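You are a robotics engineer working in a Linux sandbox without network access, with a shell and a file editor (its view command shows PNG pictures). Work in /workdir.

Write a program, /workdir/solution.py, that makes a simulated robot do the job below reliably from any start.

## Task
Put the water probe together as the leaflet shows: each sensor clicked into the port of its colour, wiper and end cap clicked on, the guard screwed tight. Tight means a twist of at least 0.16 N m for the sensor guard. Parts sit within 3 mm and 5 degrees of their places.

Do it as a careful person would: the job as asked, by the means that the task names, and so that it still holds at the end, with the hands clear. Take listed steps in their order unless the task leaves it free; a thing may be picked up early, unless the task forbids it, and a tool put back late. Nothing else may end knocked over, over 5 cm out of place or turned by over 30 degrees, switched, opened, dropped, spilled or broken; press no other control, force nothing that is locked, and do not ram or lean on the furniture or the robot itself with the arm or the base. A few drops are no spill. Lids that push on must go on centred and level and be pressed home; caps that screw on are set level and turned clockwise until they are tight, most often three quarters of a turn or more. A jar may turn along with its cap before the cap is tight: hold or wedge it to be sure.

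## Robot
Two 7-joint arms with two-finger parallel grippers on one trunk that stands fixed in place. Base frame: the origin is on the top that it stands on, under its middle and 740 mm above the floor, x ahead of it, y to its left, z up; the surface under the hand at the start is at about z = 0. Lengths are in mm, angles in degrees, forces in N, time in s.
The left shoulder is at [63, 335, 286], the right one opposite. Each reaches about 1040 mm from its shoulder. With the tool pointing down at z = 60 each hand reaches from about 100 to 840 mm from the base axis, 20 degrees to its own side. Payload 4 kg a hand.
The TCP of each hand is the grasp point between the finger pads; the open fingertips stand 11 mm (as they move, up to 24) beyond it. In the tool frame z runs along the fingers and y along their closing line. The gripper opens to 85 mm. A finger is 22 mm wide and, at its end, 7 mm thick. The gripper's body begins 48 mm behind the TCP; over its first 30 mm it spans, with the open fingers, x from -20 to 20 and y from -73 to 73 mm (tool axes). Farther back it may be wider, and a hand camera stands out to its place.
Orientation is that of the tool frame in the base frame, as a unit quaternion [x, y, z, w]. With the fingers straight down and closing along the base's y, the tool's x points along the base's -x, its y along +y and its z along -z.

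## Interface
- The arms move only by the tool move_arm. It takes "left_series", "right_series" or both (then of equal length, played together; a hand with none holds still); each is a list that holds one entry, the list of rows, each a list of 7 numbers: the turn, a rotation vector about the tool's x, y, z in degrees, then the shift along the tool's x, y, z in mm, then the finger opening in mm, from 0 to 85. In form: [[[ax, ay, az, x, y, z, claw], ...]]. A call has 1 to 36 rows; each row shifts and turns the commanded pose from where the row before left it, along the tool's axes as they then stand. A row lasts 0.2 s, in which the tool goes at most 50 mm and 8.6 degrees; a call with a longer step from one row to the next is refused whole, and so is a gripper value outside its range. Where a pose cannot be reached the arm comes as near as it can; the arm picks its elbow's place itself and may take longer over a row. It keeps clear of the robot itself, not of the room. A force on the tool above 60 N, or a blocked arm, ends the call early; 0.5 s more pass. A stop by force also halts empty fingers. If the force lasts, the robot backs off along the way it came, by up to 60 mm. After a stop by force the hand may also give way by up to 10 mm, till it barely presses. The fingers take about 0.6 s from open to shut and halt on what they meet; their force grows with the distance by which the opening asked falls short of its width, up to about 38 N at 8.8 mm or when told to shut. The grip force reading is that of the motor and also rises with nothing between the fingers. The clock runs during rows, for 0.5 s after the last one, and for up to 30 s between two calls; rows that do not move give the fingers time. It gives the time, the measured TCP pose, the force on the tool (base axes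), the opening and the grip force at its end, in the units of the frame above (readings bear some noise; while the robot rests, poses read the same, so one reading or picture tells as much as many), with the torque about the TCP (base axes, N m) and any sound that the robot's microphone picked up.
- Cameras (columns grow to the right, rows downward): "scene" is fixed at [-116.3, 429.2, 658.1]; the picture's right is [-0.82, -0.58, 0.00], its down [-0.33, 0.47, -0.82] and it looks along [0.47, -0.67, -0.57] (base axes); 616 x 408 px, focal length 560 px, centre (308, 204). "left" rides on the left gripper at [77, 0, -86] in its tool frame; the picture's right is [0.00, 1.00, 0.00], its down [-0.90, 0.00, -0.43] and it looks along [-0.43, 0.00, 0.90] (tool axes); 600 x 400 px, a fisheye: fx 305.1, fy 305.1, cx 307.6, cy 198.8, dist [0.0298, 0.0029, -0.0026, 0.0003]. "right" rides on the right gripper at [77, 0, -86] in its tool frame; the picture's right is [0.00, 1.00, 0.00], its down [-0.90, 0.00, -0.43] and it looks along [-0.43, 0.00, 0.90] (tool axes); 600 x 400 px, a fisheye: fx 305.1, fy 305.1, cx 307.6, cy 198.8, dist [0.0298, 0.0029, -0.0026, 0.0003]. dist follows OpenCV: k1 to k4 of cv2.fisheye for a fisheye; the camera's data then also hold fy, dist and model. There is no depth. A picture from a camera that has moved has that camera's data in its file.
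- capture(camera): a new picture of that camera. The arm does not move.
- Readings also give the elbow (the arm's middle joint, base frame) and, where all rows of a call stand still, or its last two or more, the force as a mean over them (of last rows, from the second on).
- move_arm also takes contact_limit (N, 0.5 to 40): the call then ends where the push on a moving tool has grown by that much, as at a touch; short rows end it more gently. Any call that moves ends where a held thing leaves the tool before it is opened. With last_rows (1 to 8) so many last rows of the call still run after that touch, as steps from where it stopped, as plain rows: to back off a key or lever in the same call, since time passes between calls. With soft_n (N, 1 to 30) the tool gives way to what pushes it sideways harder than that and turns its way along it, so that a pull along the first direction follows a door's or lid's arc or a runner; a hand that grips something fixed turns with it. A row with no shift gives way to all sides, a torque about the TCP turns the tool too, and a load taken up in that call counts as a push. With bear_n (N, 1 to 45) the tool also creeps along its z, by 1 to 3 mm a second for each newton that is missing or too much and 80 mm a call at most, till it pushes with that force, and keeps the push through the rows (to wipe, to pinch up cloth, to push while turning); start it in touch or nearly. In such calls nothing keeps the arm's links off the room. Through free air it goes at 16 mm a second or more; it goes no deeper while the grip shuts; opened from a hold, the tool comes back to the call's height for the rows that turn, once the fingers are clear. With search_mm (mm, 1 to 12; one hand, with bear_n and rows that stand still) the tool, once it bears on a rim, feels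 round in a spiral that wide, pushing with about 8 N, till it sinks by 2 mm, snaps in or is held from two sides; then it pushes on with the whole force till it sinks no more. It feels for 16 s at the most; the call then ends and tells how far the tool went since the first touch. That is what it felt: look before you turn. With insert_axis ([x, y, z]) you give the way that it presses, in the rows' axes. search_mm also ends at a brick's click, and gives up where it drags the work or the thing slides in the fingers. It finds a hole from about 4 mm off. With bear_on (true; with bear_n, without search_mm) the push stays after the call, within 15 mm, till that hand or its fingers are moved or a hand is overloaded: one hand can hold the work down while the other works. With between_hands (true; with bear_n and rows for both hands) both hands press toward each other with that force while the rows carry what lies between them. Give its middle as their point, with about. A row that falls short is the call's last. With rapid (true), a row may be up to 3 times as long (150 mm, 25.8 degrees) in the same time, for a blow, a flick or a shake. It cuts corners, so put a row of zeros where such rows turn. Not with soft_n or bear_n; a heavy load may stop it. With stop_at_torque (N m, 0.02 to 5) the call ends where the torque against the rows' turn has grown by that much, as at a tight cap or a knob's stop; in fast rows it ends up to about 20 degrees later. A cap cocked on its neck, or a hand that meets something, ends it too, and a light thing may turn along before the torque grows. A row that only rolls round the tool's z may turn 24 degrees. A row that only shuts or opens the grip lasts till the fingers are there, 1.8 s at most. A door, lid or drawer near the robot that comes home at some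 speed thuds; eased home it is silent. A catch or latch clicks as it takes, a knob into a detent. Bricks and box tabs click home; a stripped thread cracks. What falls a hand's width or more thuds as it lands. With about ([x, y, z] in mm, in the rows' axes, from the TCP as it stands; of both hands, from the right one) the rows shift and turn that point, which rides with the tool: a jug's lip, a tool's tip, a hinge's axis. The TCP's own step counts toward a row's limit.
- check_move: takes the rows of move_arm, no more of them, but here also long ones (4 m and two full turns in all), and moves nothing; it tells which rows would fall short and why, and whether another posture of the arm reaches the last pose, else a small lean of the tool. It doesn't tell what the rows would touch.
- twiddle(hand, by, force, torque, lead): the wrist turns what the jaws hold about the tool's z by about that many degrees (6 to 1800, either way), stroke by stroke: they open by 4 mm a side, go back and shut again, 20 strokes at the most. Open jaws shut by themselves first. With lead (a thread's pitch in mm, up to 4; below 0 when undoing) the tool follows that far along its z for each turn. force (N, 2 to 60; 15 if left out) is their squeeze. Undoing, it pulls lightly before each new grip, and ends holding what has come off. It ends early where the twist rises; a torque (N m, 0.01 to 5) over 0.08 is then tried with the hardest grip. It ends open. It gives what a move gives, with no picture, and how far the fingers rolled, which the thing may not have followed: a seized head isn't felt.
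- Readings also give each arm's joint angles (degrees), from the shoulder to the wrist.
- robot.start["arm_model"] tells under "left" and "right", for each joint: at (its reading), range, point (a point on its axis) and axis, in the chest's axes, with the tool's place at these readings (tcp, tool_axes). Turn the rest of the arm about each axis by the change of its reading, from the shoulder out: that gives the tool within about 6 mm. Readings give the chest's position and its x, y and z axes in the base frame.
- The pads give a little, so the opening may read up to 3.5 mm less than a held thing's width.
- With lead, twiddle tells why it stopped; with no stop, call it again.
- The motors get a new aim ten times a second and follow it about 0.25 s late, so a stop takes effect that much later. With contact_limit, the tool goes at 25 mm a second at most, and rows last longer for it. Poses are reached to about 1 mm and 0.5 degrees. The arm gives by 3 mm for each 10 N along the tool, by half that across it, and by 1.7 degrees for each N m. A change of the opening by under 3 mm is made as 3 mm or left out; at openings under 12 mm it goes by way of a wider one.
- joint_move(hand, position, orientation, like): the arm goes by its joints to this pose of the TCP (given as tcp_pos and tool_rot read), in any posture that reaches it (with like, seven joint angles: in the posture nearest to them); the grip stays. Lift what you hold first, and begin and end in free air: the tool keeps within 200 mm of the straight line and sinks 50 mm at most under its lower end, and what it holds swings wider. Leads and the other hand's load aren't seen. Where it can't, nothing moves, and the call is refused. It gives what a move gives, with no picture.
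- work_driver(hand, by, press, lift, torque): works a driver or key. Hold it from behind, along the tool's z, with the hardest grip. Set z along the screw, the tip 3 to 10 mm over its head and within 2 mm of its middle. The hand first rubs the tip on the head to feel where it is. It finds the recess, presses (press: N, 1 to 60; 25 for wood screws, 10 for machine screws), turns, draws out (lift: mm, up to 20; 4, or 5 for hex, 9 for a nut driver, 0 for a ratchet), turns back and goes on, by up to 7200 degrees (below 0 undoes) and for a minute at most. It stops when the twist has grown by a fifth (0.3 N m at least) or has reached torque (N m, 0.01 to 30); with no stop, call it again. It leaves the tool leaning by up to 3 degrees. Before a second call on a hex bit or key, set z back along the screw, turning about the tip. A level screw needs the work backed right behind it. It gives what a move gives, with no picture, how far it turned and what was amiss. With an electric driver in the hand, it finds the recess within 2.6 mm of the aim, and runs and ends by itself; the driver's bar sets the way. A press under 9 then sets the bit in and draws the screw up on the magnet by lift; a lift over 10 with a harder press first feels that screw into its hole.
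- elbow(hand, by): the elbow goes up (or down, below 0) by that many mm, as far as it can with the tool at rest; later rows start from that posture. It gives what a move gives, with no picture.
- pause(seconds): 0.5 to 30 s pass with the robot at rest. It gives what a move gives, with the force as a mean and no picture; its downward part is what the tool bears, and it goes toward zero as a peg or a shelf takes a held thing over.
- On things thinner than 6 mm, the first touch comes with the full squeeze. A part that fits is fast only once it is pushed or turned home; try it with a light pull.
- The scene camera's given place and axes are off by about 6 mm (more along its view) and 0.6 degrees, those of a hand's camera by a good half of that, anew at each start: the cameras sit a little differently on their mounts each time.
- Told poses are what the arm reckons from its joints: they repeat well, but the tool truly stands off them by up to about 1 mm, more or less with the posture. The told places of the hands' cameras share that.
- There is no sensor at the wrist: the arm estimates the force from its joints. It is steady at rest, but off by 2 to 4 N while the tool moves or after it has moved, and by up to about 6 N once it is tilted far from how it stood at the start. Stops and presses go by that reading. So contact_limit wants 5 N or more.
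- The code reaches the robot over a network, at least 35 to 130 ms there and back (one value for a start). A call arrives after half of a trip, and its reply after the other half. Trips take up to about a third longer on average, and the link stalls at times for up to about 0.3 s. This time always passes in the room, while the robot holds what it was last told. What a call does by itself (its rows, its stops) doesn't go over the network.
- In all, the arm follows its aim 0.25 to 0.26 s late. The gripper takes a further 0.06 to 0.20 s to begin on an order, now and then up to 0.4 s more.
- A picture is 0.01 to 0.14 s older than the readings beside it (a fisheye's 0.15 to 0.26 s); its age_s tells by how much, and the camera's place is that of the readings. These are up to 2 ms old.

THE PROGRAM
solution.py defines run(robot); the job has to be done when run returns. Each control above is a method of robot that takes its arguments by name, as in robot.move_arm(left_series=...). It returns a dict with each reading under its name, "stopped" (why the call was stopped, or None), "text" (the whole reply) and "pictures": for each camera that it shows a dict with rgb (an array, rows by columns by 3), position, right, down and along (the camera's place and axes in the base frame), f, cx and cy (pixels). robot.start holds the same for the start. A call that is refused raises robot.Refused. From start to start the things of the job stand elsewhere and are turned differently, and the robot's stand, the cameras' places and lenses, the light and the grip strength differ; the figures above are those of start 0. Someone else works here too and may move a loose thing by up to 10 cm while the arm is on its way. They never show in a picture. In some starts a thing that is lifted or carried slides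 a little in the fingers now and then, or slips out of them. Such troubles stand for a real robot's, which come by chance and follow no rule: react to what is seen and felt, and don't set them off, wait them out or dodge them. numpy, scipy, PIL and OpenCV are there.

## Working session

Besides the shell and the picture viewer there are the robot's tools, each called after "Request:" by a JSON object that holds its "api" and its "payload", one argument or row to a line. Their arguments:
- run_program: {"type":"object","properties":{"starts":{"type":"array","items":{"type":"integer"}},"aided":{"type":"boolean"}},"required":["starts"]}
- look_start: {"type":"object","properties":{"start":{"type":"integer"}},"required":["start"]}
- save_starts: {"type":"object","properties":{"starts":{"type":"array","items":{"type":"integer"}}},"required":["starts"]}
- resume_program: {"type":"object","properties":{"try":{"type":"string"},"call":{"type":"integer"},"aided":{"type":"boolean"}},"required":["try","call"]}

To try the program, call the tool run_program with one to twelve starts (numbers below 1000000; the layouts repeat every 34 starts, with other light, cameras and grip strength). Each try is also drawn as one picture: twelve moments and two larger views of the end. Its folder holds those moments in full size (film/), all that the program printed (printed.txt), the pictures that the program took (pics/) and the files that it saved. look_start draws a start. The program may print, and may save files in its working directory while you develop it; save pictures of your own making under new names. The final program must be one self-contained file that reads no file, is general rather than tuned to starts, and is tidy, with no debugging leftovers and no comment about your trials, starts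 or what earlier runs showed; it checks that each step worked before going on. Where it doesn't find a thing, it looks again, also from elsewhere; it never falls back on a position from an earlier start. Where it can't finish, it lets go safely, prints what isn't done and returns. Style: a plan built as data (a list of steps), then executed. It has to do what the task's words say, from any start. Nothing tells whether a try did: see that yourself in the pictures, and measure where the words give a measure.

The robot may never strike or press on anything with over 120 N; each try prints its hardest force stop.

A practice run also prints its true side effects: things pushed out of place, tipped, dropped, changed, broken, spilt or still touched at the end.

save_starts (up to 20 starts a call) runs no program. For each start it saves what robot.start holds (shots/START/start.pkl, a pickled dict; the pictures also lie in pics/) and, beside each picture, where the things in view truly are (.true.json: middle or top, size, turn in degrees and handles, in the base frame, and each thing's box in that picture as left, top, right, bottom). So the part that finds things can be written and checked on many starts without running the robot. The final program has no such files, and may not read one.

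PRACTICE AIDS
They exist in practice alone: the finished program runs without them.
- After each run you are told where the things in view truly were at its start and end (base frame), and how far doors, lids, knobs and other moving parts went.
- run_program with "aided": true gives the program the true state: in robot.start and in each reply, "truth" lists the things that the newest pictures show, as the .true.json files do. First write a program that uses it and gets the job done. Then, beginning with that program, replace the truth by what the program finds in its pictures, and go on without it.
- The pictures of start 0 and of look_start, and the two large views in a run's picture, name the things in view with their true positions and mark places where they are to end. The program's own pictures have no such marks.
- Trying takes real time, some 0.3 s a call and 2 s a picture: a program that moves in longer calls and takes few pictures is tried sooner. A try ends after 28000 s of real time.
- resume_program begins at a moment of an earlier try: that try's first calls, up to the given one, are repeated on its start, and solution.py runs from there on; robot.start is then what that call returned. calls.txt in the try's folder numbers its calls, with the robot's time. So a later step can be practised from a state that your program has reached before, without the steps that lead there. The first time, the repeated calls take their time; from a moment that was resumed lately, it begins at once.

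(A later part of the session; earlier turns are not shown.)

```bash
cd /workdir; cat src/53_fit* src/55_find* src/70_grasp*
```

```text
# ---------------------------------------------------------------- fitting outlines to pictures

BLUR = 0.7      # how far, in pixels, edges may seem to lie outside an outline
WORTH = 12      # as how many independent points the outline in one picture counts


def outline(view, shape, blocks):
    """Points on the outlines of a shape's cylinders that a view shows, with their
    pixels, the outward directions in the picture, and the colours inside."""
    origin = view.camera[:3, 3]
    points, tangents, owners = [], [], []
    for i, (t, (radius, half)) in enumerate(shape.cylinders):
        eye = carry(inverse(t), origin)
        spacing = 3.5 * np.linalg.norm(eye) / view.focal[0]
        spokes = turn(EZ, np.linspace(0, 360, int(np.clip(6.3 * radius / spacing, 12, 90)), endpoint=False)) @ EX
        local = [(radius * spokes + end * EZ, np.cross(EZ, spokes)) for end in (-half, half)]
        if np.hypot(*eye[:2]) > radius and half > spacing / 2:
            heights = np.linspace(-half, half, int(2 * half / spacing) + 3)[1:-1, None] * EZ
            for spoke in turn(EZ, np.degrees(np.arccos(radius / np.hypot(*eye[:2]))) * np.array([1, -1])) @ unit(eye * (1, 1, 0)):
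                local.append((radius * spoke + heights, np.tile(EZ, (len(heights), 1))))
        for where, along in local:
            points.append(carry(t, where))
            tangents.append(along @ t[:3, :3].T)
            owners += [i] * len(where)
    points, tangents, owners = np.vstack(points), np.vstack(tangents), np.array(owners)
    pixels = view.project(points)
    normals = unit(view.project(points + 0.1 * tangents) - pixels + 1e-9) @ np.array([[0, 1], [-1, 0]])
    scene = shape + blocks
    distance, index = scene.hit(origin, view.rays(np.array([pixels + 1.2 * normals, pixels - 1.2 * normals])))
    flipped = index[0] == owners
    normals[flipped] *= -1
    distance, beyond = np.where(flipped, distance[1], distance[0]), np.where(flipped, index[1], index[0])
    names = np.array(scene.colours + [None] * (len(scene.boxes) + 1))
    colours = names[owners]
    keep = (flipped != (index[1] == owners)) & (distance > np.linalg.norm(points - origin, axis=1) - 3)
    keep &= (names[beyond] != colours) | (distance > np.linalg.norm(points - origin, axis=1) + 12)
    keep &= view.sample(view.open, (pixels + 1.5 * normals)[None])[0] > 0.9
    return points[keep], pixels[keep], normals[keep], colours[keep]


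def edge_strengths(view, pixels, normals, colours, reach):
    """For each outline point, how well an edge of its colour shows at each half pixel along its normal."""
    steps = np.arange(-2 * reach - 5, 2 * reach + 6)[None, :, None] / 2
    line = pixels[:, None] + steps * normals[:, None]
    across = normals[:, None] @ np.array([[0, 1.2], [-1.2, 0]])
    rgb = sum(view.sample(view.rgb, line + k * across) for k in (-1, 0, 1)) / 3
    light = ndimage.uniform_filter1d(rgb.max(axis=2), 15, axis=1)[:, 5:-5]
    change = np.linalg.norm(rgb[:, 7:-3] - rgb[:, 3:-7], axis=2) / (light + 0.25)
    strength = change / (change + 0.1) * (change / (ndimage.maximum_filter1d(change, 9, axis=1) + 1e-6)) ** 3
    inside, outside = rgb[:, :-10], rgb[:, 10:]
    for colour in set(colours):
        rows = colours == colour
        gate = likeness(inside[rows], "steel" if colour == "white" else colour)
        if colour in HUES:
            gate *= 1 - 0.8 * likeness(outside[rows], colour)
        elif colour == "black":
            gate *= outside[rows].sum(axis=2) > inside[rows].sum(axis=2)
        strength[rows] *= gate * (0.7 if colour in ("steel", "white") else 1.0)
    return strength * (view.sample(view.open, line[:, 5:-5]) > 0.9)


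def fit(shape, pivot, spread, views, blocks):
    """Move a shape, given in its pivot frame, so that its outline suits the views. The spread is how far
    the pivot may be off along and about its axes (mm, degrees). Returns the new pivot and the support, 0 to 1.
    A seventh unknown widens the outline, as blur does, so that it is not taken for nearness."""
    spread, found = np.array(spread, float), np.zeros(7)
    random, support = np.random.default_rng(0), 0.0
    for reach, width in ((26, 1.0), (10, 0.35), (4, 0.0), (3, 0.0)):
        place = pivot @ nudge(found[:6] * spread)
        motions = [pivot @ nudge((found[:6] + 0.01 * e) * spread) @ inverse(place) for e in np.eye(6)]
        slopes, tables = [], []
        for view in views:
            points, pixels, normals, colours = outline(view, shape.moved(place), blocks)
            if len(points):
                shifts = [((view.project(carry(motion, points)) - pixels) * normals).sum(axis=1) for motion in motions]
                slopes.append(np.stack([*np.multiply(shifts, 100), np.full(len(points), BLUR)], 1))
                tables.append(edge_strengths(view, pixels + BLUR * found[6] * normals, normals, colours, reach))
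        if sum(map(len, tables)) < 12:
            return pivot, 0.0
        slopes, table = np.vstack(slopes), np.vstack(tables)
        step = rough_step(slopes, table, found, width, random) if width else np.zeros(7)
        step, support = fine_step(slopes, table, found, step, WORTH * len(tables))
        found += step
    return pivot @ nudge(found[:6] * spread), support


def rough_step(slopes, table, found, width, random):
    """The best of many random steps, drawn ever closer round the better ones."""
    mean, scatter, rows = np.zeros(7), np.eye(7) * width * 1.2, np.arange(len(table))
    for _ in range(7):
        steps = mean + random.normal(size=(700, 7)) @ scatter
        steps[0] = mean
        offsets = 2 * steps @ slopes.T
        blur = np.clip(np.median(offsets.std(axis=0)) / 4, 1.5, 6)
        soft = np.pad(ndimage.gaussian_filter1d(ndimage.maximum_filter1d(table, 2 * int(blur) + 1), blur), ((0, 0), (1, 1)))
        columns = np.clip(np.rint(offsets + soft.shape[1] // 2), 0, soft.shape[1] - 1).astype(int)
        score = soft[rows, columns].mean(axis=1) - 0.004 * ((found + steps) ** 2).sum(axis=1)
        best = steps[np.argsort(-score)[:40]]
        mean, scatter = best[:10].mean(axis=0), np.linalg.cholesky(np.cov(best.T) * 1.3 + 1e-8 * np.eye(7)).T
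    return mean


def fine_step(slopes, table, found, step, worth):
    """Least squares to the nearest edges, and the mean strength of the edges that are met."""
    offsets = (np.arange(table.shape[1]) - table.shape[1] // 2) / 2
    for sigma in (2.0, 1.5, 1.2, 1.0, 1.0, 1.0):
        near = table * np.exp(-0.5 * ((offsets - (slopes @ step)[:, None]) / sigma) ** 2)
        weights, targets = near.max(axis=1), near @ offsets / (near.sum(axis=1) + 1e-9)
        targets += 0.5 * (targets - slopes @ step)
        pulls = slopes.T * weights * worth / max(weights.sum(), worth)
        step = np.linalg.solve(pulls @ slopes + np.eye(7), pulls @ targets - found)
    return step, float(weights.mean())
# ---------------------------------------------------------------- finding things


def turned_offsets(patch, reach, degrees):
    """Kernel offsets along and across a heading."""
    x, y = patch.offsets(reach)
    c, s = np.cos(np.radians(degrees)), np.sin(np.radians(degrees))
    return x * c + y * s, y * c - x * s


def find_board(views, blocks, patch, yaws):
    """The frame of the grey board, by its four edges against the lighter, warmer table; and how well they show."""
    slopes = []
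    for view in views:
        logs = np.log(cv2.GaussianBlur(patch.of(view), (0, 0), 1.0) + 0.05)
        grey = logs[..., 2] - logs[..., 0] - 0.35 * logs[..., 1]
        seen = cv2.erode(patch.seen(view, blocks), np.ones((5, 5))) > 0.9
        slopes.append(np.stack(np.gradient(grey), -1) * seen[..., None] / 0.035)
    best = (None, -np.inf)
    for yaw in yaws:
        offsets, axes = turned_offsets(patch, 265, yaw), turn(EZ, yaw)[:2, :2].T.astype(np.float32)
        score = 0
        for k in (0, 1):
            for side in (1, -1):
                shown = np.max([np.tanh(-side * slope @ axes[k]).clip(0) for slope in slopes], axis=0)
                edge = (np.abs(offsets[k] - side * BOARD_HALF[k]) < patch.step) & (np.abs(offsets[1 - k]) < BOARD_HALF[1 - k])
                score += mean_over(shown, edge) * (0.3, 0.2)[k]
        point, value = patch.peak(score)
        if value > best[1]:
            best = (frame(turn(EZ, yaw), point * (1, 1, 0)), value)
    return best


def port_points(probe):
    return carry(probe, turn(EZ, 45 + 90 * np.arange(4.0)) @ EX * PORT_RADIUS)


def find_ports(view, probe, reach):
    """The pixels and the hues of the four coloured rings on the probe's top, or None."""
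    middle = probe[:3, 3]
    patch = Patch(middle - reach - 30, middle + reach + 30, middle[2], 0.5)
    rgb = patch.of(view)
    chroma, radius = np.ptp(rgb, axis=2), np.hypot(*patch.offsets(10))
    ring = (radius > 5.3) & (radius < 7.4)
    rings = mean_over(chroma, ring) - mean_over(chroma, (radius > 8) & (radius < 9.5)) / 2 - mean_over(chroma, (radius > 3) & (radius < 4.8)) / 2
    wide, best = ndimage.maximum_filter(rings, 5), (-np.inf, None)
    for yaw in np.arange(-45, 45, 3.0):
        offsets = (port_points(probe @ frame(turn(EZ, yaw))) - middle)[:, :2]
        scores = np.array([np.roll(wide, -np.rint(offset / patch.step).astype(int), (0, 1)) for offset in offsets])
        point, value = patch.peak(scores.min(axis=0) + scores.mean(axis=0))
        if value > best[0]:
            best = (value, point[:2] + offsets)
    peaks = [patch.peak(np.where(np.linalg.norm(patch.points[..., :2] - guess, axis=2) < 3.5, rings, 0)) for guess in best[1]]
    if min(value for _, value in peaks) < 0.05:
        return None
    tints = mean_over(rgb, ring)
    tints = [tints[tuple(np.rint((point - patch.points[0, 0])[:2] / patch.step).astype(int))] for point, _ in peaks]
    return view.project([point for point, _ in peaks]), hue_of(np.array(tints))


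def calibrate(sightings, probe):
    """The camera's mount, the probe's frame and the misfit in pixels, from the ports' pixels in several views."""
    def misfit(x):
        points = port_points(probe @ nudge([*x[6:9], 0, 0, x[9]]))
        pixels = [(view.project(points, view.told @ nudge(x[:6])) - seen).ravel() / 0.6 for view, seen in sightings]
        return np.concatenate([*pixels, x[:3] / 3, x[3:6] / 0.35, [x[8] / 0.1]])

    x = least_squares(misfit, np.zeros(10)).x
    return nudge(x[:6]), probe @ nudge([*x[6:9], 0, 0, x[9]]), 0.6 * np.sqrt((misfit(x)[:-7] ** 2).mean())


def colour_maps(views, blocks, patch, colours):
    """For each colour, its likeness over a level patch, taken most from the views that stand right above."""
    maps, total = dict.fromkeys(colours, 0.0), 1e-4
    for view in views:
        way = view.camera[:3, 3] - patch.points
        distance = np.linalg.norm(way, axis=2)
        weight = (patch.seen(view, blocks) * (way[..., 2] / distance) ** 6 * (300 / distance) ** 2).astype(np.float32)
        rgb, total = patch.of(view), total + weight
        for colour in colours:
            if colour in ("steel", "white"):
                light = np.log(rgb[..., 1] + 0.1)
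                like = ramp(np.abs(light - cv2.blur(light, (9, 9))), 0.02, 0.15) * likeness(rgb, "steel")
            else:
                like = likeness(rgb, colour)
            maps[colour] = maps[colour] + weight * like.astype(np.float32)
    return {colour: like / total for colour, like in maps.items()}


def lying_guesses(part, views, blocks, low, high):
    """The score and the frame of the likeliest places where the part lies on its side."""
    sections = [section for section in part.profile if section[1] - section[0] > 2]
    patch = Patch(low, high, BOARD_TOP / 2 + max(part.width / 2 - 3, 6), 3.0 if part is GUARD else 1.5)
    maps = colour_maps(views, blocks, patch, {section[3].replace("bars", "black") for section in sections})
    guesses = []
    for heading in np.arange(0, 360, 7.5):
        along, across = turned_offsets(patch, part.length / 2 + part.width / 2 + 8, heading)
        along, across, score, total = along + part.length / 2, np.abs(across), 0, 0
        for colour, like in maps.items():
            mine = [section for section in sections if section[3].replace("bars", "black") == colour]
            inside, near = (np.any([(along > a - grow) & (along < b + grow) & (across < radius + grow)
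                                    for a, b, radius, _ in mine], axis=0) for grow in (0, 7))
            weight = 2 if colour in HUES else 1
            score, total = score + weight * (mean_over(like, inside) - mean_over(like, near & ~inside)).clip(0) ** 0.5, total + weight
        axis = turn(EZ, heading) @ EX
        point, value = patch.peak(score / total)
        guesses.append((value, axis_frame(point - part.length / 2 * axis, axis)))
    scores = np.array([score for score, _ in guesses])
    scores[scores < ndimage.maximum_filter1d(scores, 5, mode="wrap")] = 0
    return [guesses[i] for i in np.argsort(-scores)[:4]]


def standing_guess(part, views, blocks, low, high):
    """The score and the frame of the place where the part most likely stands upright."""
    a, b, radius, colour = max(part.profile, key=lambda section: (section[3] in HUES, section[1] - section[0]))
    score, colour = 0, colour.replace("bars", "black")
    heights = [b] if part is CAP else np.linspace(a, b, 7)[1::2] if part in SENSORS else [20, part.length - 12]
    for height in heights:
        patch = Patch(low, high, BOARD_TOP + height, 3.0 if radius > 20 else 1.5)
        like, distance = colour_maps(views, blocks, patch, [colour])[colour], np.hypot(*patch.offsets(radius + 10))
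        score += mean_over(like, distance < radius) - mean_over(like, (distance > radius + 2) & (distance < radius + 10))
    point, value = patch.peak(score / len(heights))
    return value, frame(pos=(*point[:2], BOARD_TOP))


def ribs_down(place, views):
    """The guard's frame, turned over if need be, so that its foot is the ribbed ring with the thread."""
    angles = np.arange(0, 360, 1.0)
    spokes = turn(EZ, angles) @ EX
    energy = np.zeros(2)
    for view in views:
        facing = (spokes @ unit(carry(inverse(place), view.camera[:3, 3]) * (1, 1, 0))) > 0.55
        for end, heights in enumerate((np.arange(5, 18.0), GUARD.length - np.arange(5, 18.0))):
            pixels = view.project(carry(place, GUARD.width / 2 * spokes + heights[:, None, None] * EZ))
            light = np.log(view.sample(view.rgb, pixels).mean(axis=(0, 2)) + 0.05)
            ripple = ndimage.gaussian_filter1d(light, 1, mode="wrap") - ndimage.gaussian_filter1d(light, 4, mode="wrap")
            energy[end] += np.median(np.abs(ripple[facing]))
    note("ribs", energy * 100)  # DEV
    return place if energy[0] > energy[1] else place @ frame(turn(EY, 180.0), GUARD.length * EZ)


# ---------------------------------------------------------------- choosing a grip

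STANDOFF = 55.0


def grip_frame(part, lean, inset, offset):
    """The tool in the part's frame. It leans by lean from the part's axis, and the part's hold
    lies inset from the fingertips and offset from the middle of the pads."""
    rot = turn(EY, lean) @ DOWN
    return frame(rot, part.hold * EZ - rot @ (offset, 0, fingertip(part.width) - inset))


def grip_cost(part, grip):
    """How poor a grip is, by the length and depth of the line on which the pads meet the part."""
    low, high = (70.5, 84) if part is WIPER else part.held_section[:2]
    heights = np.arange(low + 0.25, high, 0.5)
    x, _, z = carry(inverse(grip), heights[:, None] * EZ).T
    inside = np.minimum(PAD_WIDTH / 2 - np.abs(x), fingertip(part.width) - z)
    inside = inside[(inside > 0) & (z > fingertip(part.width) - 36)]
    if len(inside) < 12 or inside.max() < 3.4:
        return np.inf
    return max(18 - len(inside) / 2, 0) * 1.5 + max(7 - inside.max(), 0) * 3


def rolled(place, degrees):
    return place @ frame(turn(EZ, degrees))


def way_in(tool):
    """Tool frames from the standoff to the grip."""
    return [shifted(tool, -distance * tool[:3, 2]) for distance in (STANDOFF, 30, 15, 6, 0)]


def way_down(part, tool):
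    """Tool frames from above the probe to where the fingers let the part go."""
    rise = {GUARD: 98, CAP: 28}.get(part, 80)
    return [shifted(tool, share * rise * EZ) for share in (1, 0.6, 0.3, 0.1, 0.05 if part is GUARD else 0)]


def tightness(room, ways, balls, least):
    """For each way of the tool, a cost for passing things closely; infinite under the least gap."""
    ways = np.array(ways)
    fingers = balls[:, 3] < 6
    tips, rest = (room.gap_at(ways.reshape(-1, 4, 4), group).reshape(len(ways), -1).min(axis=1)
                  for group in (balls[fingers], balls[~fingers]))
    cost = np.maximum(5 - tips, 0) * 3 + np.maximum(25 - rest, 0)
    return np.where((tips >= least) & (rest >= 5), cost, np.inf)


def cheapest(arm, room, ways, costs, near=None):
    """The cost, posture and index of the best of these ways for one arm."""
    best = (np.inf, None, None)
    for i in np.argsort(costs):
        if costs[i] >= best[0]:
            break
        cost, posture = arm.best_posture([ways[i][0], ways[i][-1]], room, near)
        if cost + costs[i] < best[0]:
            best = (cost + costs[i], posture, i)
    return best


def pick_ways(part, place, grip, room):
    rolls = np.arange(0, 360, 15.0) if upright(place) else np.add.outer((0, 180), (-24, -12, 0, 12, 24)).ravel()
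    ways = [way_in(rolled(place, roll) @ grip) for roll in rolls]
    costs = tightness(room, ways, hand_balls(open_width(part)), 0.8)
    if not upright(place):
        costs += np.abs((rolls + 90) % 180 - 90) / 2
    return ways, np.where([way[0][2, 2] < -0.2 for way in ways], costs, np.inf)


def place_ways(part, goal, grip, room):
    ways = [way_down(part, rolled(goal, roll) @ grip) for roll in np.arange(0, 360, 15.0)]
    return ways, tightness(room, ways, hand_balls(part.width + 5), 2.0)


def open_width(part):
    return min(part.width + (14 if part.width < 30 else 24), 85)


def choose_grip(arms, part, place, goal, room):
    """The cost, arm, standoff posture and way in of the best grip that also sets the part at goal."""
    best = (np.inf, None, None, None)
    leans = (0, 12, 24, 36, 48) if upright(place) else (30, 40, 50, 60, 70, 80, 90, 100)
    leans = [(lean_cost(part, place, side * lean), side * lean) for lean in leans for side in (1, -1)]
    for base, lean in sorted(set(leans)):
        grips = [grip_frame(part, lean, inset, offset) for inset in (4, 6, 10, 15) for offset in (0, -4, 4, -7, 7)]
        options = []
        for grip in sorted(grips, key=lambda grip: grip_cost(part, grip)):
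            cost = base + grip_cost(part, grip)
            if cost >= min([best[0] - 15] + [option[0] for option in options]):
                break
            picks = pick_ways(part, place, grip, room)
            if np.isfinite(picks[1]).any():
                places = place_ways(part, goal, grip, room)
                typical = sum(np.sort(costs)[len(costs) // 12] for costs in (picks[1], places[1]))
                options.append((cost + min(typical, picks[1].min() + places[1].min() + 20), cost, picks, places))
        for _, cost, picks, places in sorted(options, key=lambda option: option[0])[:2]:
            for arm in arms:
                pick_cost, posture, index = cheapest(arm, room, *picks)
                if cost + pick_cost < best[0]:
                    total = cost + pick_cost + cheapest(arm, room, *places, near=posture)[0]
                    if total < best[0]:
                        best = (total, arm, posture, picks[0][index])
    return best


def lean_cost(part, place, lean):
    """A grip is better the less it leans, and with the camera on the side of the part's foot."""
    if upright(place):
        return abs(lean) / 2 + (lean > 0) * lean / 2
    return abs(abs(lean) - 45) / 3 + (lean > 0) * 25
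```

```bash
cd /workdir; cat src/75_bench* src/80_steps* src/90_run*
```

```text
# ---------------------------------------------------------------- the bench

NEAR_SPOTS = [(-20, y) for y in (-310, -130, 130, 310)]
FAR_SPOTS = [(x, y) for y in (-480, -220, 0, 220, 480) for x in (-140, 40)]
SHOWN = 0.37        # the least support of an outline that is really there


class Bench:
    """What is known of the things on the table, and the looking that keeps it up to date."""

    def __init__(self, robot):
        self.robot = robot
        self.state = dict(robot.start, clicked=False)
        self.arms = [Arm(robot, side, self.state) for side in ("left", "right")]
        self.arms[0].other, self.arms[1].other = self.arms[::-1]
        self.site = None        # the board's frame as first seen
        self.board = None
        self.probe = None       # the frame of the probe's top
        self.ports = {"centre": np.zeros(3)}
        self.places = {}        # the frames of the loose parts
        self.fitted = []        # the parts that are on the probe
        self.origin = None      # the frame at which the held part was picked up

    def home(self, part):
        return self.probe @ frame(pos=self.ports[part.port] + part.seat * EZ)

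    def assembly(self, without=None, bars=True):
        """The probe with what is on it."""
        solids = Solids()
        for low, high, radius, colour in ((-0.1, 0, 25.2, "white"), (-13, -0.1, 25.2, "black"), (-62, -13, 29, "black")):
            solids.add_rod(*carry(self.probe, [low * EZ, high * EZ]), radius, colour)
        for name, port in self.ports.items():
            solids.add_rod(*carry(self.probe, [port, port + 0.2 * EZ]), 4.2, "black")
            if name != "centre":
                solids.add_rod(*carry(self.probe, [port, port + 0.1 * EZ]), 7.5, "any")
        return sum((part.solids(self.home(part), bars) for part in self.fitted if part is not without), solids)

    def fixtures(self):
        """The table, and the board with its rack, holder and nest."""
        solids = Solids()
        solids.add_box(frame(), (-2000, -2000, -100), (2000, 2000, 0))
        solids.add_box(self.board, (*-np.array(BOARD_HALF), 0), (*BOARD_HALF, BOARD_TOP))
        solids.add_box(self.board, (-86, 48, 0), (-64, 207, 22))
        solids.add_box(self.board, (-17, 183, 0), (7, 207, 22))
        solids.add_rod(self.probe[:3, 3] * (1, 1, 0), self.probe[:3, 3] * (1, 1, 0) + 21 * EZ, 36)
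        return solids

    def bounds(self):
        """The limits of the work space: the leaflet and the wall behind it, and both sides."""
        solids, site = Solids(), frame(pos=self.site[:3, 3])
        solids.add_box(site @ frame(turn(EY, 15), (116, 0, 0)), (0, -420, 0), (200, 420, 302))
        solids.add_box(site, (275, -2000, 0), (600, 2000, 2000))
        solids.add_box(site, (-300, -1100, 0), (600, -680, 2000))
        solids.add_box(site, (-300, 630, 0), (600, 1500, 130))
        return solids

    def loose(self, without=None):
        return sum((part.solids(place) for part, place in self.places.items() if part is not without), Solids())

    def room(self, without=None):
        return self.bounds() + self.fixtures() + self.assembly(without) + self.loose(without)

    def park(self, arm):
        """Bring an arm to its rest, raised and off to its own side."""
        side = np.sign(arm.kin.shoulder[1])
        spot = (200, side * np.clip(side * self.site[1, 3] + 540, 320, 600), 400)
        ways = [[frame(turn(EZ, yaw) @ DOWN, spot)] for yaw in range(0, 360, 30)]
        if np.linalg.norm(arm.tool[:3, 3] - spot) > 20:
            room = self.room()
            _, posture, _ = cheapest(arm, room, ways, tightness(room, ways, hand_balls(85), 20))
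            arm.travel(posture, room)
            arm.rest = arm.posture

    def go(self, arm, posture, room):
        self.park(arm.other)
        arm.travel(posture, room)

    def look(self, arms, target, directions, distance, unlike=()):
        """A view of target along one of the directions, turned away from the views in unlike."""
        aim = turn(EZ, np.arange(0, 360, 30.0)) @ turn(EX, -8.0)
        cameras = np.array([axis_frame(target - distance * way, way) @ frame(rot) for way in directions for rot in aim])
        ways, room = (cameras @ inverse(CAMERA))[:, None], self.room()
        costs = tightness(room, ways, hand_balls(85), 15) + 30
        for view in unlike:
            costs += (10 * cameras[:, :3, 0] @ view.camera[:3, 0] + 30 * (cameras[:, :3, 2] @ view.camera[:3, 2]) ** 4) / len(unlike)
        (cost, posture, _), arm = min(((cheapest(arm, room, ways, costs), arm) for arm in arms), key=lambda pair: pair[0][0])
        if cost == np.inf:
            raise Setback("there is no place to look from")
        if arm.opening < 85:
            arm.set_opening(85)
        self.go(arm, posture, room)
        return arm.capture()

    def sweep(self, spots, arms):
        """Views from above of the spots, given from the board's middle, that can be reached."""
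        views = []
        for spot in sorted(spots, key=lambda spot: abs(spot[1] + self.site[1, 3] - arms[0].tool[1, 3])):
            with suppress(Setback):
                views.append(self.look(arms, self.site[:3, 3] + (*spot, 0), [-EZ, *cone(15, (0, 90, 270))], 310))
        return views

    def scene(self):
        return View(self.arms[0].call("capture", camera="scene")["pictures"]["scene"])

    def move_board(self, views, step, yaws):
        """Find the board again; the probe goes along with it. Tells whether it was seen."""
        patch = Patch(self.site[:2, 3] - (290, 420), self.site[:2, 3] + (260, 420), BOARD_TOP / 2, step)
        yaw = np.degrees(np.arctan2(self.board[1, 0], self.board[0, 0]))
        board, score = find_board(views, trunk() + self.assembly(), patch, yaw + yaws)
        note("board", board[:3, 3], np.degrees(np.arctan2(board[1, 0], board[0, 0])), score)  # DEV
        if score > 0.5:
            self.board = board
        return score > 0.5

    def refit_probe(self, view, spread, held=Solids()):
        """Correct the probe's frame by a view. Tells whether the probe shows there."""
        shape = self.assembly(bars=False).moved(inverse(self.probe))
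        probe, support = fit(shape, self.probe, (spread, spread, 0, 0, 0, spread), [view], self.fixtures() + self.loose() + held)
        note_fit("probe", None, self.probe, probe, support, self.assembly(bars=False), [view])  # DEV
        if support > SHOWN:
            self.probe = probe
        return support > SHOWN

    def check_probe(self, arm):
        """Look at the probe; if it has gone, find it again with the board."""
        def look():
            return self.look([arm], self.probe[:3, 3] + 10 * EZ, cone(28, range(0, 360, 60)), 230)

        if self.refit_probe(look(), 2.5):
            return
        nest = inverse(self.board) @ self.probe
        self.move_board([self.scene(), *self.sweep(NEAR_SPOTS, self.arms)], 3.0, np.arange(-30, 31, 1.0))
        self.probe = self.board @ nest
        self.refit_probe(look(), 5)
        raise Setback("the probe was not where it had been")

    def refit(self, part, place, views, spread):
        """The frame and the support of a part near place, for a spread about its middle."""
        middle = frame(pos=part.length / 2 * EZ)
        blocks = self.fixtures() + self.assembly(part) + self.loose(part)
        pivot, support = fit(part.solids(inverse(middle), bars=False), place @ middle, spread, views, blocks)
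        note_fit("rest", part, place, pivot @ inverse(middle), support, part.solids(place, bars=False), views)  # DEV
        return pivot @ inverse(middle), support

    def refit_resting(self, part, place, views, shift):
        """The same for a part that stands or lies on the board or the table."""
        if upright(place):
            return self.refit(part, part.resting(place, self.fixtures()), views, (shift, shift, 0.2, 0.3, 0.3, 0))
        if len(views) > 1:
            place, _ = self.refit(part, part.resting(place, self.fixtures()), views, (2, shift, shift, shift, 3, 0))
        return self.refit(part, part.resting(place, self.fixtures()), views, (0.2, shift, shift, shift, 0.3, 0))

    def spot(self, part, views):
        """Search the views for a part, and note or forget its place."""
        self.places.pop(part, None)
        eyes = np.array([view.camera[:2, 3] for view in views])
        low = np.maximum(eyes.min(axis=0) - 280, (-60, self.site[1, 3] - 620))
        high = np.minimum(eyes.max(axis=0) + 280, self.site[:2, 3] + (260, 620))
        blocks = trunk() + self.arms[0].column() + self.arms[1].column() + self.assembly() + self.bounds()

        def best_of(guesses):
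            fits = [(None, 0.0)]
            for place in (place for score, place in guesses if score > 0.25):
                nearest = sorted(views, key=lambda view: np.linalg.norm(view.camera[:3, 3] - place[:3, 3]))[:4]
                fits.append(self.refit_resting(part, place, nearest, 5))
            return max(fits, key=lambda result: result[1])

        fits = [best_of([standing_guess(part, views, blocks, low, high)])]
        if fits[0][1] < SHOWN + 0.08 and part is not CAP:
            fits.append(best_of(lying_guesses(part, views, blocks, low, high)))
            if part is GUARD and fits[1][1] > 0:
                fits.append(best_of([(1, fits[1][0] @ frame(pos=along * EZ)) for along in (-20, 20)]))
        place, support = max(fits, key=lambda result: result[1])
        if support > SHOWN - 0.07:
            self.places[part] = place

    def locate(self, part):
        """Find a part's frame from close by, searching ever wider if it is not where it was."""
        for spots in (None, None, NEAR_SPOTS, None, None, FAR_SPOTS, None, None):
            if spots:
                views = self.sweep(spots, self.arms)
            elif part in self.places:
                place, views = self.places[part], []
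                for _ in range(2):
                    arms = [view.arm for view in views] or self.arms
                    views.append(self.look(arms, carry(place, part.length / 2 * EZ), cone(24, range(0, 360, 60)), 200, views))
                place, support = self.refit_resting(part, place, views, 4)
                if support > SHOWN:
                    self.places[part] = ribs_down(place, views) if part is GUARD else place
                    return
            else:
                continue
            if views:
                self.spot(part, views)
        raise Setback(f"the {part.name} is nowhere to be seen")


# ---------------------------------------------------------------- the steps

HOPS = [(0, 0), (2, 0), (-2, 0), (0, 2), (0, -2), (4, 0), (-4, 0), (2, 2), (-2, -2), (2, -2), (-2, 2), (6, 0), (-6, 0)]
THREAD_START = 6.0      # how far the guard stands above its seat before it is turned
PITCH = 2.0
TIGHT = 0.3             # N m


def find_bench(bench):
    """Find the board in the pictures from where the cameras stand, or else from higher up."""
    patch = Patch((0, -760), (700, 760), BOARD_TOP / 2, 5.0)
    for _ in range(2):
        views = [bench.scene()] + [arm.capture() for arm in bench.arms]
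        board, score = find_board(views, trunk(), patch, np.arange(-45, 46, 3.0))
        note("board", board[:3, 3], score)  # DEV
        if score > 0.55:
            bench.site = bench.board = board
            bench.probe = board @ frame(pos=(-15, 0, PROBE_TOP))
            return
        for arm in bench.arms:
            arm.slide(frame(arm.tool[:3, :3], (300, arm.tool[1, 3], 430)))
    raise Setback("the board is not to be seen")


def read_ports(bench, arm):
    """Look at the ports from several sides: this gives their places and colours, and the camera's mount."""
    arm.mount, arm.calibrated = np.eye(4), False
    views, sightings = [], []
    for tilt, distance in ((10, 260), (35, 180), (35, 200), (10, 170), (35, 180), (25, 230), (25, 200)):
        views.append(bench.look([arm], bench.probe[:3, 3], cone(tilt, range(0, 360, 45)), distance, views))
        ports = find_ports(views[-1], bench.probe, 12 if sightings else 45)
        if ports:
            sightings.append((views[-1], ports[0]))
            mount, bench.probe, misfit = calibrate(sightings, bench.probe)
            note("calibration", len(sightings), mount[:3, 3], bench.probe[:3, 3], misfit, ports[1])  # DEV
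            if len(sightings) >= 5 and misfit < 1.2:
                arm.mount, arm.calibrated = mount, True
                order = min(permutations(sensor.port for sensor in SENSORS),
                            key=lambda order: np.abs(wrap(ports[1] - [HUES[colour][0] for colour in order])).sum())
                bench.ports.update(zip(order, port_points(np.eye(4))))
                return views
    raise Setback("the probe's ports are not to be seen")


def survey(bench):
    """Find the probe and all the parts."""
    find_bench(bench)
    views = []
    for arm in bench.arms:
        views += read_ports(bench, arm)
        views += bench.sweep([spot for spot in NEAR_SPOTS if spot[1] * arm.kin.shoulder[1] > 0], [arm])
    bench.move_board(views, 2.0, np.arange(-4, 4.1, 0.5))
    bench.site = bench.board
    for part in PARTS[::-1]:
        bench.spot(part, views)


def grasp(arm, part, place):
    """Shut the fingers on a part. Returns its frame in the tool's, as the fingers centre it."""
    held = inverse(arm.tool) @ place
    arm.set_opening(0)
    if not arm.holds(part):
        raise Setback(f"the fingers missed the {part.name}")
    rot = swing(held[:3, 2], held[:3, 2] * (1, 0, 1)) @ held[:3, :3]
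    return frame(rot, carry(held, part.hold * EZ) * (1, 0, 1) - part.hold * rot[:, 2])


def pick_up(bench, part):
    """Find a part, grip it and lift it. Returns the arm and the part's frame in the tool's."""
    bench.locate(part)
    place = bench.places[part]
    cost, arm, _, way = choose_grip(bench.arms, part, place, bench.home(part), bench.room(part))
    if cost == np.inf:
        raise Setback(f"there is no way to grip the {part.name}")
    grip = inverse(place) @ way[-1]
    note("grip", arm.side, cost, "lean", angle_between(-grip[:3, 2], EZ), grip[2, 0], carry(inverse(grip), part.hold * EZ))  # DEV
    bench.check_probe(arm)
    arm.set_opening(open_width(part))
    bench.go(arm, arm.best_posture([way[0], way[-1]], bench.room(part))[1], bench.room())
    for distance, shift in ((22, 2.0), (0, 1.0)):
        place, support = bench.refit(part, place, [arm.capture()], shift, 0.5 if upright(place) else 1.0)
        if support < SHOWN:
            raise Setback(f"the {part.name} is no longer where it was")
        goal = shifted(place @ grip, -distance * (place @ grip)[:3, 2])
        for _ in range(2):
            if not arm.feel(goal, 5):
                break
        if np.linalg.norm((goal - arm.tool)[:3, 3]) > 3:
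            raise Setback(f"something is in the way to the {part.name}")
    held = grasp(arm, part, place)
    bench.way_back = arm.tool
    del bench.places[part]
    arm.load = part.balls(held)
    arm.rise(45)
    return arm, held


def measure_held(arm, part, held, view, blocks):
    """The part's frame in the tool's, after any slide in the fingers."""
    if not arm.holds(part):
        raise Setback(f"the {part.name} slipped out of the fingers")
    pivot = arm.tool @ frame(pos=carry(held, part.hold * EZ))
    local = inverse(pivot) @ arm.tool @ held
    fits = [fit(part.solids(local, bars=False), pivot, spread, [view], blocks)
            for spread in ((0.7, 0.5, 0.7, 0.7, 0.8, 0.7), (5, 0.7, 5, 1.5, 7, 1.5))]
    for p, support in fits:  # DEV
        note_fit("held", part, arm.tool @ held, p @ local, support, part.solids(arm.tool @ held, bars=False), [view])  # DEV
    pivot, support = fits[int(fits[1][1] > fits[0][1] + 0.03)]
    return inverse(arm.tool) @ pivot @ local if support > SHOWN - 0.1 else held


def set_upright(arm, held, foot):
    """The tool frame, turned the least, that stands the held part upright with its foot at a point."""
    rot = swing((arm.tool @ held)[:3, 2], EZ) @ arm.tool[:3, :3]
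    return frame(rot, foot - rot @ held[:3, 3])


def above_seat(bench, arm, part, held):
    return (arm.tool @ held)[2, 3] - bench.home(part)[2, 3]


def look_and_aim(bench, arm, part, held):
    """Measure the held part and, where it shows, the probe in one picture."""
    view = arm.capture()
    held = measure_held(arm, part, held, view, bench.assembly(part))
    if part is not GUARD:
        bench.refit_probe(view, 1.0, part.solids(arm.tool @ held))
    return held


def hover(bench, arm, part, held):
    """Carry the held part to above its place."""
    for _ in range(4):
        arm.load, room = part.balls(held), bench.room()
        ways, costs = place_ways(part, bench.home(part), inverse(held), room)
        cost, posture, _ = cheapest(arm, room, ways, costs)
        if cost == np.inf:
            break
        bench.go(arm, posture, room)
        before, held = held, look_and_aim(bench, arm, part, held)
        if np.linalg.norm((held - before)[:3, 3]) < 5 and angle_between(held[:3, 2], before[:3, 2]) < 6:
            return held
    raise Setback(f"the {part.name} is not held in a way to put it on")


def feel_round(arm):
    """Press down and feel round for the opening."""
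    arm.play(arm.still(4), bear_n=8, search_mm=4, insert_axis=(arm.tool[:3, :3].T @ -EZ).tolist())


def lower(bench, arm, part, held):
    """Lower the held part into its place; where it stands up on a rim, try a little to the side."""
    rim, entered = {GUARD: (75, 25), CAP: (7, 3.5)}.get(part, (12, 6))
    arm.feel(set_upright(arm, held, carry(bench.home(part), (rim + 12) * EZ)), 5)
    for hop in HOPS:
        held = look_and_aim(bench, arm, part, held)
        across = unit(arm.tool[:3, 1] * (1, 1, 0))
        foot = bench.home(part)[:3, 3] + hop[0] * np.cross(across, EZ) + hop[1] * across
        arm.settle(set_upright(arm, held, foot + (rim + 4) * EZ))
        for _ in range(3):
            before = above_seat(bench, arm, part, held)
            touched = arm.feel(set_upright(arm, held, foot + (4 if part is GUARD else -1.5) * EZ), 2.5)
            if not touched or above_seat(bench, arm, part, held) < entered or before - above_seat(bench, arm, part, held) < 1.5:
                break
        note("lowered", hop, touched, above_seat(bench, arm, part, held), "foot off", (arm.tool @ held)[:2, 3] - foot[:2], true_of(arm, part))  # DEV
        if part is CAP and above_seat(bench, arm, part, held) > entered:
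            feel_round(arm)
        if not arm.holds(part):
            raise Setback(f"the {part.name} slipped out of the fingers")
        if above_seat(bench, arm, part, held) < entered:
            return
        arm.rise(max(rim + 7 - above_seat(bench, arm, part, held), 7))
    raise Setback(f"the {part.name} does not go in")


def let_go(arm, part):
    arm.set_opening(part.width + (5 if part in SENSORS else 9 if part is WIPER else 24))
    arm.load = np.zeros((0, 4))
    arm.rise(45)


def put_on(bench, part):
    """Bring a part to its place on the probe and let it stand there."""
    arm, held = pick_up(bench, part)
    lower(bench, arm, part, hover(bench, arm, part, held))
    bench.fitted.append(part)
    let_go(arm, part)


def come_above(bench, point, opening, yaws, height, without=None):
    """Bring a hand, pointing down, to some height above point. Returns its arm and its frame at point."""
    ways = [[frame(turn(EZ, yaw) @ DOWN, point + rise * EZ) for rise in (height, 0)] for yaw in yaws]
    room = bench.room(without)
    costs = tightness(room, ways, hand_balls(opening), 1.0)
    (cost, posture, index), arm = min(((cheapest(arm, room, ways, costs), arm) for arm in bench.arms), key=lambda pair: pair[0][0])
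    if cost == np.inf:
        raise Setback("no hand can come above the probe")
    arm.set_opening(opening)
    bench.go(arm, posture, bench.room())
    return arm, ways[index][1]


def click_home(bench, part):
    """Put a part on, and press it down with shut fingertips, ever harder, until it clicks."""
    if part not in bench.fitted:
        put_on(bench, part)
    top = carry(bench.home(part), (part.length + fingertip(0)) * EZ)
    arm, seated = come_above(bench, top, 0, range(0, 360, 15), 30, part)
    arm.feel(shifted(seated, 8 * EZ), 5)
    clicks, touched = arm.clicks, arm.feel(shifted(seated, -4 * EZ), 2)
    note("touched", touched, arm.tool[2, 3] - top[2])  # DEV
    for force in (16, 24, 31, 38, 45):
        if touched and arm.clicks == clicks:
            arm.play(arm.still(8), bear_n=force)
    height = arm.tool[2, 3] - top[2]
    note("pressed", arm.clicks - clicks, height, true_of(arm, part))  # DEV
    arm.rise(50)
    if not touched or abs(height) > 4:
        bench.fitted.remove(part)
        raise Setback(f"the {part.name} is not in its place")
    if arm.clicks == clicks:
        raise Setback(f"the {part.name} did not click")


def find_guard(bench):
    """The frame of the guard where it stands round the sensors."""
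    place, views = shifted(bench.home(GUARD), THREAD_START * EZ), []
    for _ in range(2):
        arms = [view.arm for view in views] or bench.arms
        views.append(bench.look(arms, carry(place, 60 * EZ), cone(30, range(0, 360, 60)), 220, views))
    place, support = bench.refit(GUARD, place, views, 5, 5)
    if support < SHOWN:
        bench.fitted.remove(GUARD)
        raise Setback("the guard is not on the probe")
    return place


def screw_on(bench, part):
    """Put the guard on, set it level on its thread from above, and turn it until it is tight."""
    if part not in bench.fitted:
        put_on(bench, part)
    place = find_guard(bench)
    ring, axis = carry(place, part.hold * EZ), bench.probe[:2, 3]
    lean = ring[:2] - axis
    yaws = range(0, 360, 30) if np.linalg.norm(lean) < 2 else np.degrees(np.arctan2(*lean[::-1])) + np.array([90, 270])
    point = np.array([*(axis + lean * max(1 - 8 / max(np.linalg.norm(lean), 1), 0)), ring[2] + 10])
    arm, goal = come_above(bench, point, 85, yaws, 45, part)
    if arm.feel(goal, 5) and arm.feel(goal, 5):
        raise Setback("the fingers do not go round the guard")
    held = grasp(arm, part, place)
    if place[2, 3] - bench.home(part)[2, 3] > THREAD_START + 1.2 or angle_between(place[:3, 2], EZ) > 2.5:
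        arm.rise(9, 3)
        held = measure_held(arm, part, inverse(arm.tool) @ frame(pos=arm.tool[:3, 3] - (part.hold + 10) * EZ), arm.capture(), Solids())
        arm.settle(set_upright(arm, held, bench.probe[:3, 3] + 4 * EZ))
        arm.feel(set_upright(arm, held, carry(bench.home(part), (THREAD_START - 2) * EZ)), 2)
        note("neck", above_seat(bench, arm, part, held), true_of(arm, part))  # DEV
        if above_seat(bench, arm, part, held) > THREAD_START + 1.5:
            feel_round(arm)
            note("neck searched", above_seat(bench, arm, part, held), true_of(arm, part))  # DEV
    arm.play([[0, 0, 8, 0, 0, 0, 0]] * 10, bear_n=6, stop_at_torque=TIGHT)
    tight = 0
    for _ in range(7):
        reply = arm.call("twiddle", hand=arm.side, by=360, force=30, torque=TIGHT, lead=PITCH)
        note("twiddled", reply["stopped"], reply["fingers rolled"], true_of(arm, part))  # DEV
        tight = tight + 1 if "torque" in (reply["stopped"] or "") and (not tight or reply["fingers rolled"] < 20) else 0
        if tight == 2:
            break
    let_go(arm, part)
    height = find_guard(bench)[2, 3] - bench.home(part)[2, 3]
    if tight < 2 or height > 2.5:
        raise Setback("the guard is not screwed home")


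def back_off(bench):
    """Set down what is held, and raise the hands."""
    for arm in bench.arms:
        if len(arm.load) and arm.read("gripper_width") > 4:
            with suppress(Setback):
                arm.rise(60)
                way = [shifted(bench.way_back, rise * EZ) for rise in (50, 0)]
                bench.go(arm, arm.best_posture(way, bench.room())[1], bench.room())
                arm.feel(way[1], 4)
        if arm.tool[2, 3] < 250:
            arm.set_opening(min(arm.read("gripper_width") + 12, 85))
            arm.rise(50)
        arm.load = np.zeros((0, 4))


def clear_hands(bench):
    for arm in bench.arms:
        bench.park(arm)


# ---------------------------------------------------------------- the plan

ATTEMPTS = 5
PLAN = [
    ("find the probe and its parts", survey, ()),
    ("click in the red sensor", click_home, (RED,)),
    ("click in the blue sensor", click_home, (BLUE,)),
    ("click in the green sensor", click_home, (GREEN,)),
    ("click in the yellow sensor", click_home, (YELLOW,)),
    ("click in the wiper", click_home, (WIPER,)),
    ("screw the guard tight", screw_on, (GUARD,)),
    ("click on the end cap", click_home, (CAP,)),
    ("take the hands clear", clear_hands, ()),
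]


def carry_out(bench, name, action, arguments):
    """Try one step until it has worked. Tells whether it did."""
    for _ in range(ATTEMPTS):
        try:
            note("STEP", name)  # DEV
            action(bench, *arguments)
            print(f"Done: {name}.")
            return True
        except Setback as setback:
            print(f"Setback, trying to {name}: {setback}.")
            note("SETBACK", setback)  # DEV
            with suppress(Setback):
                back_off(bench)
    return False


def run(robot):
    bench = Bench(robot)
    for index, step in enumerate(PLAN):
        if not carry_out(bench, *step):
            print("Not done: " + "; ".join(name for name, _, _ in PLAN[index:]) + ".")
            return
    print("The probe is put together.")
```

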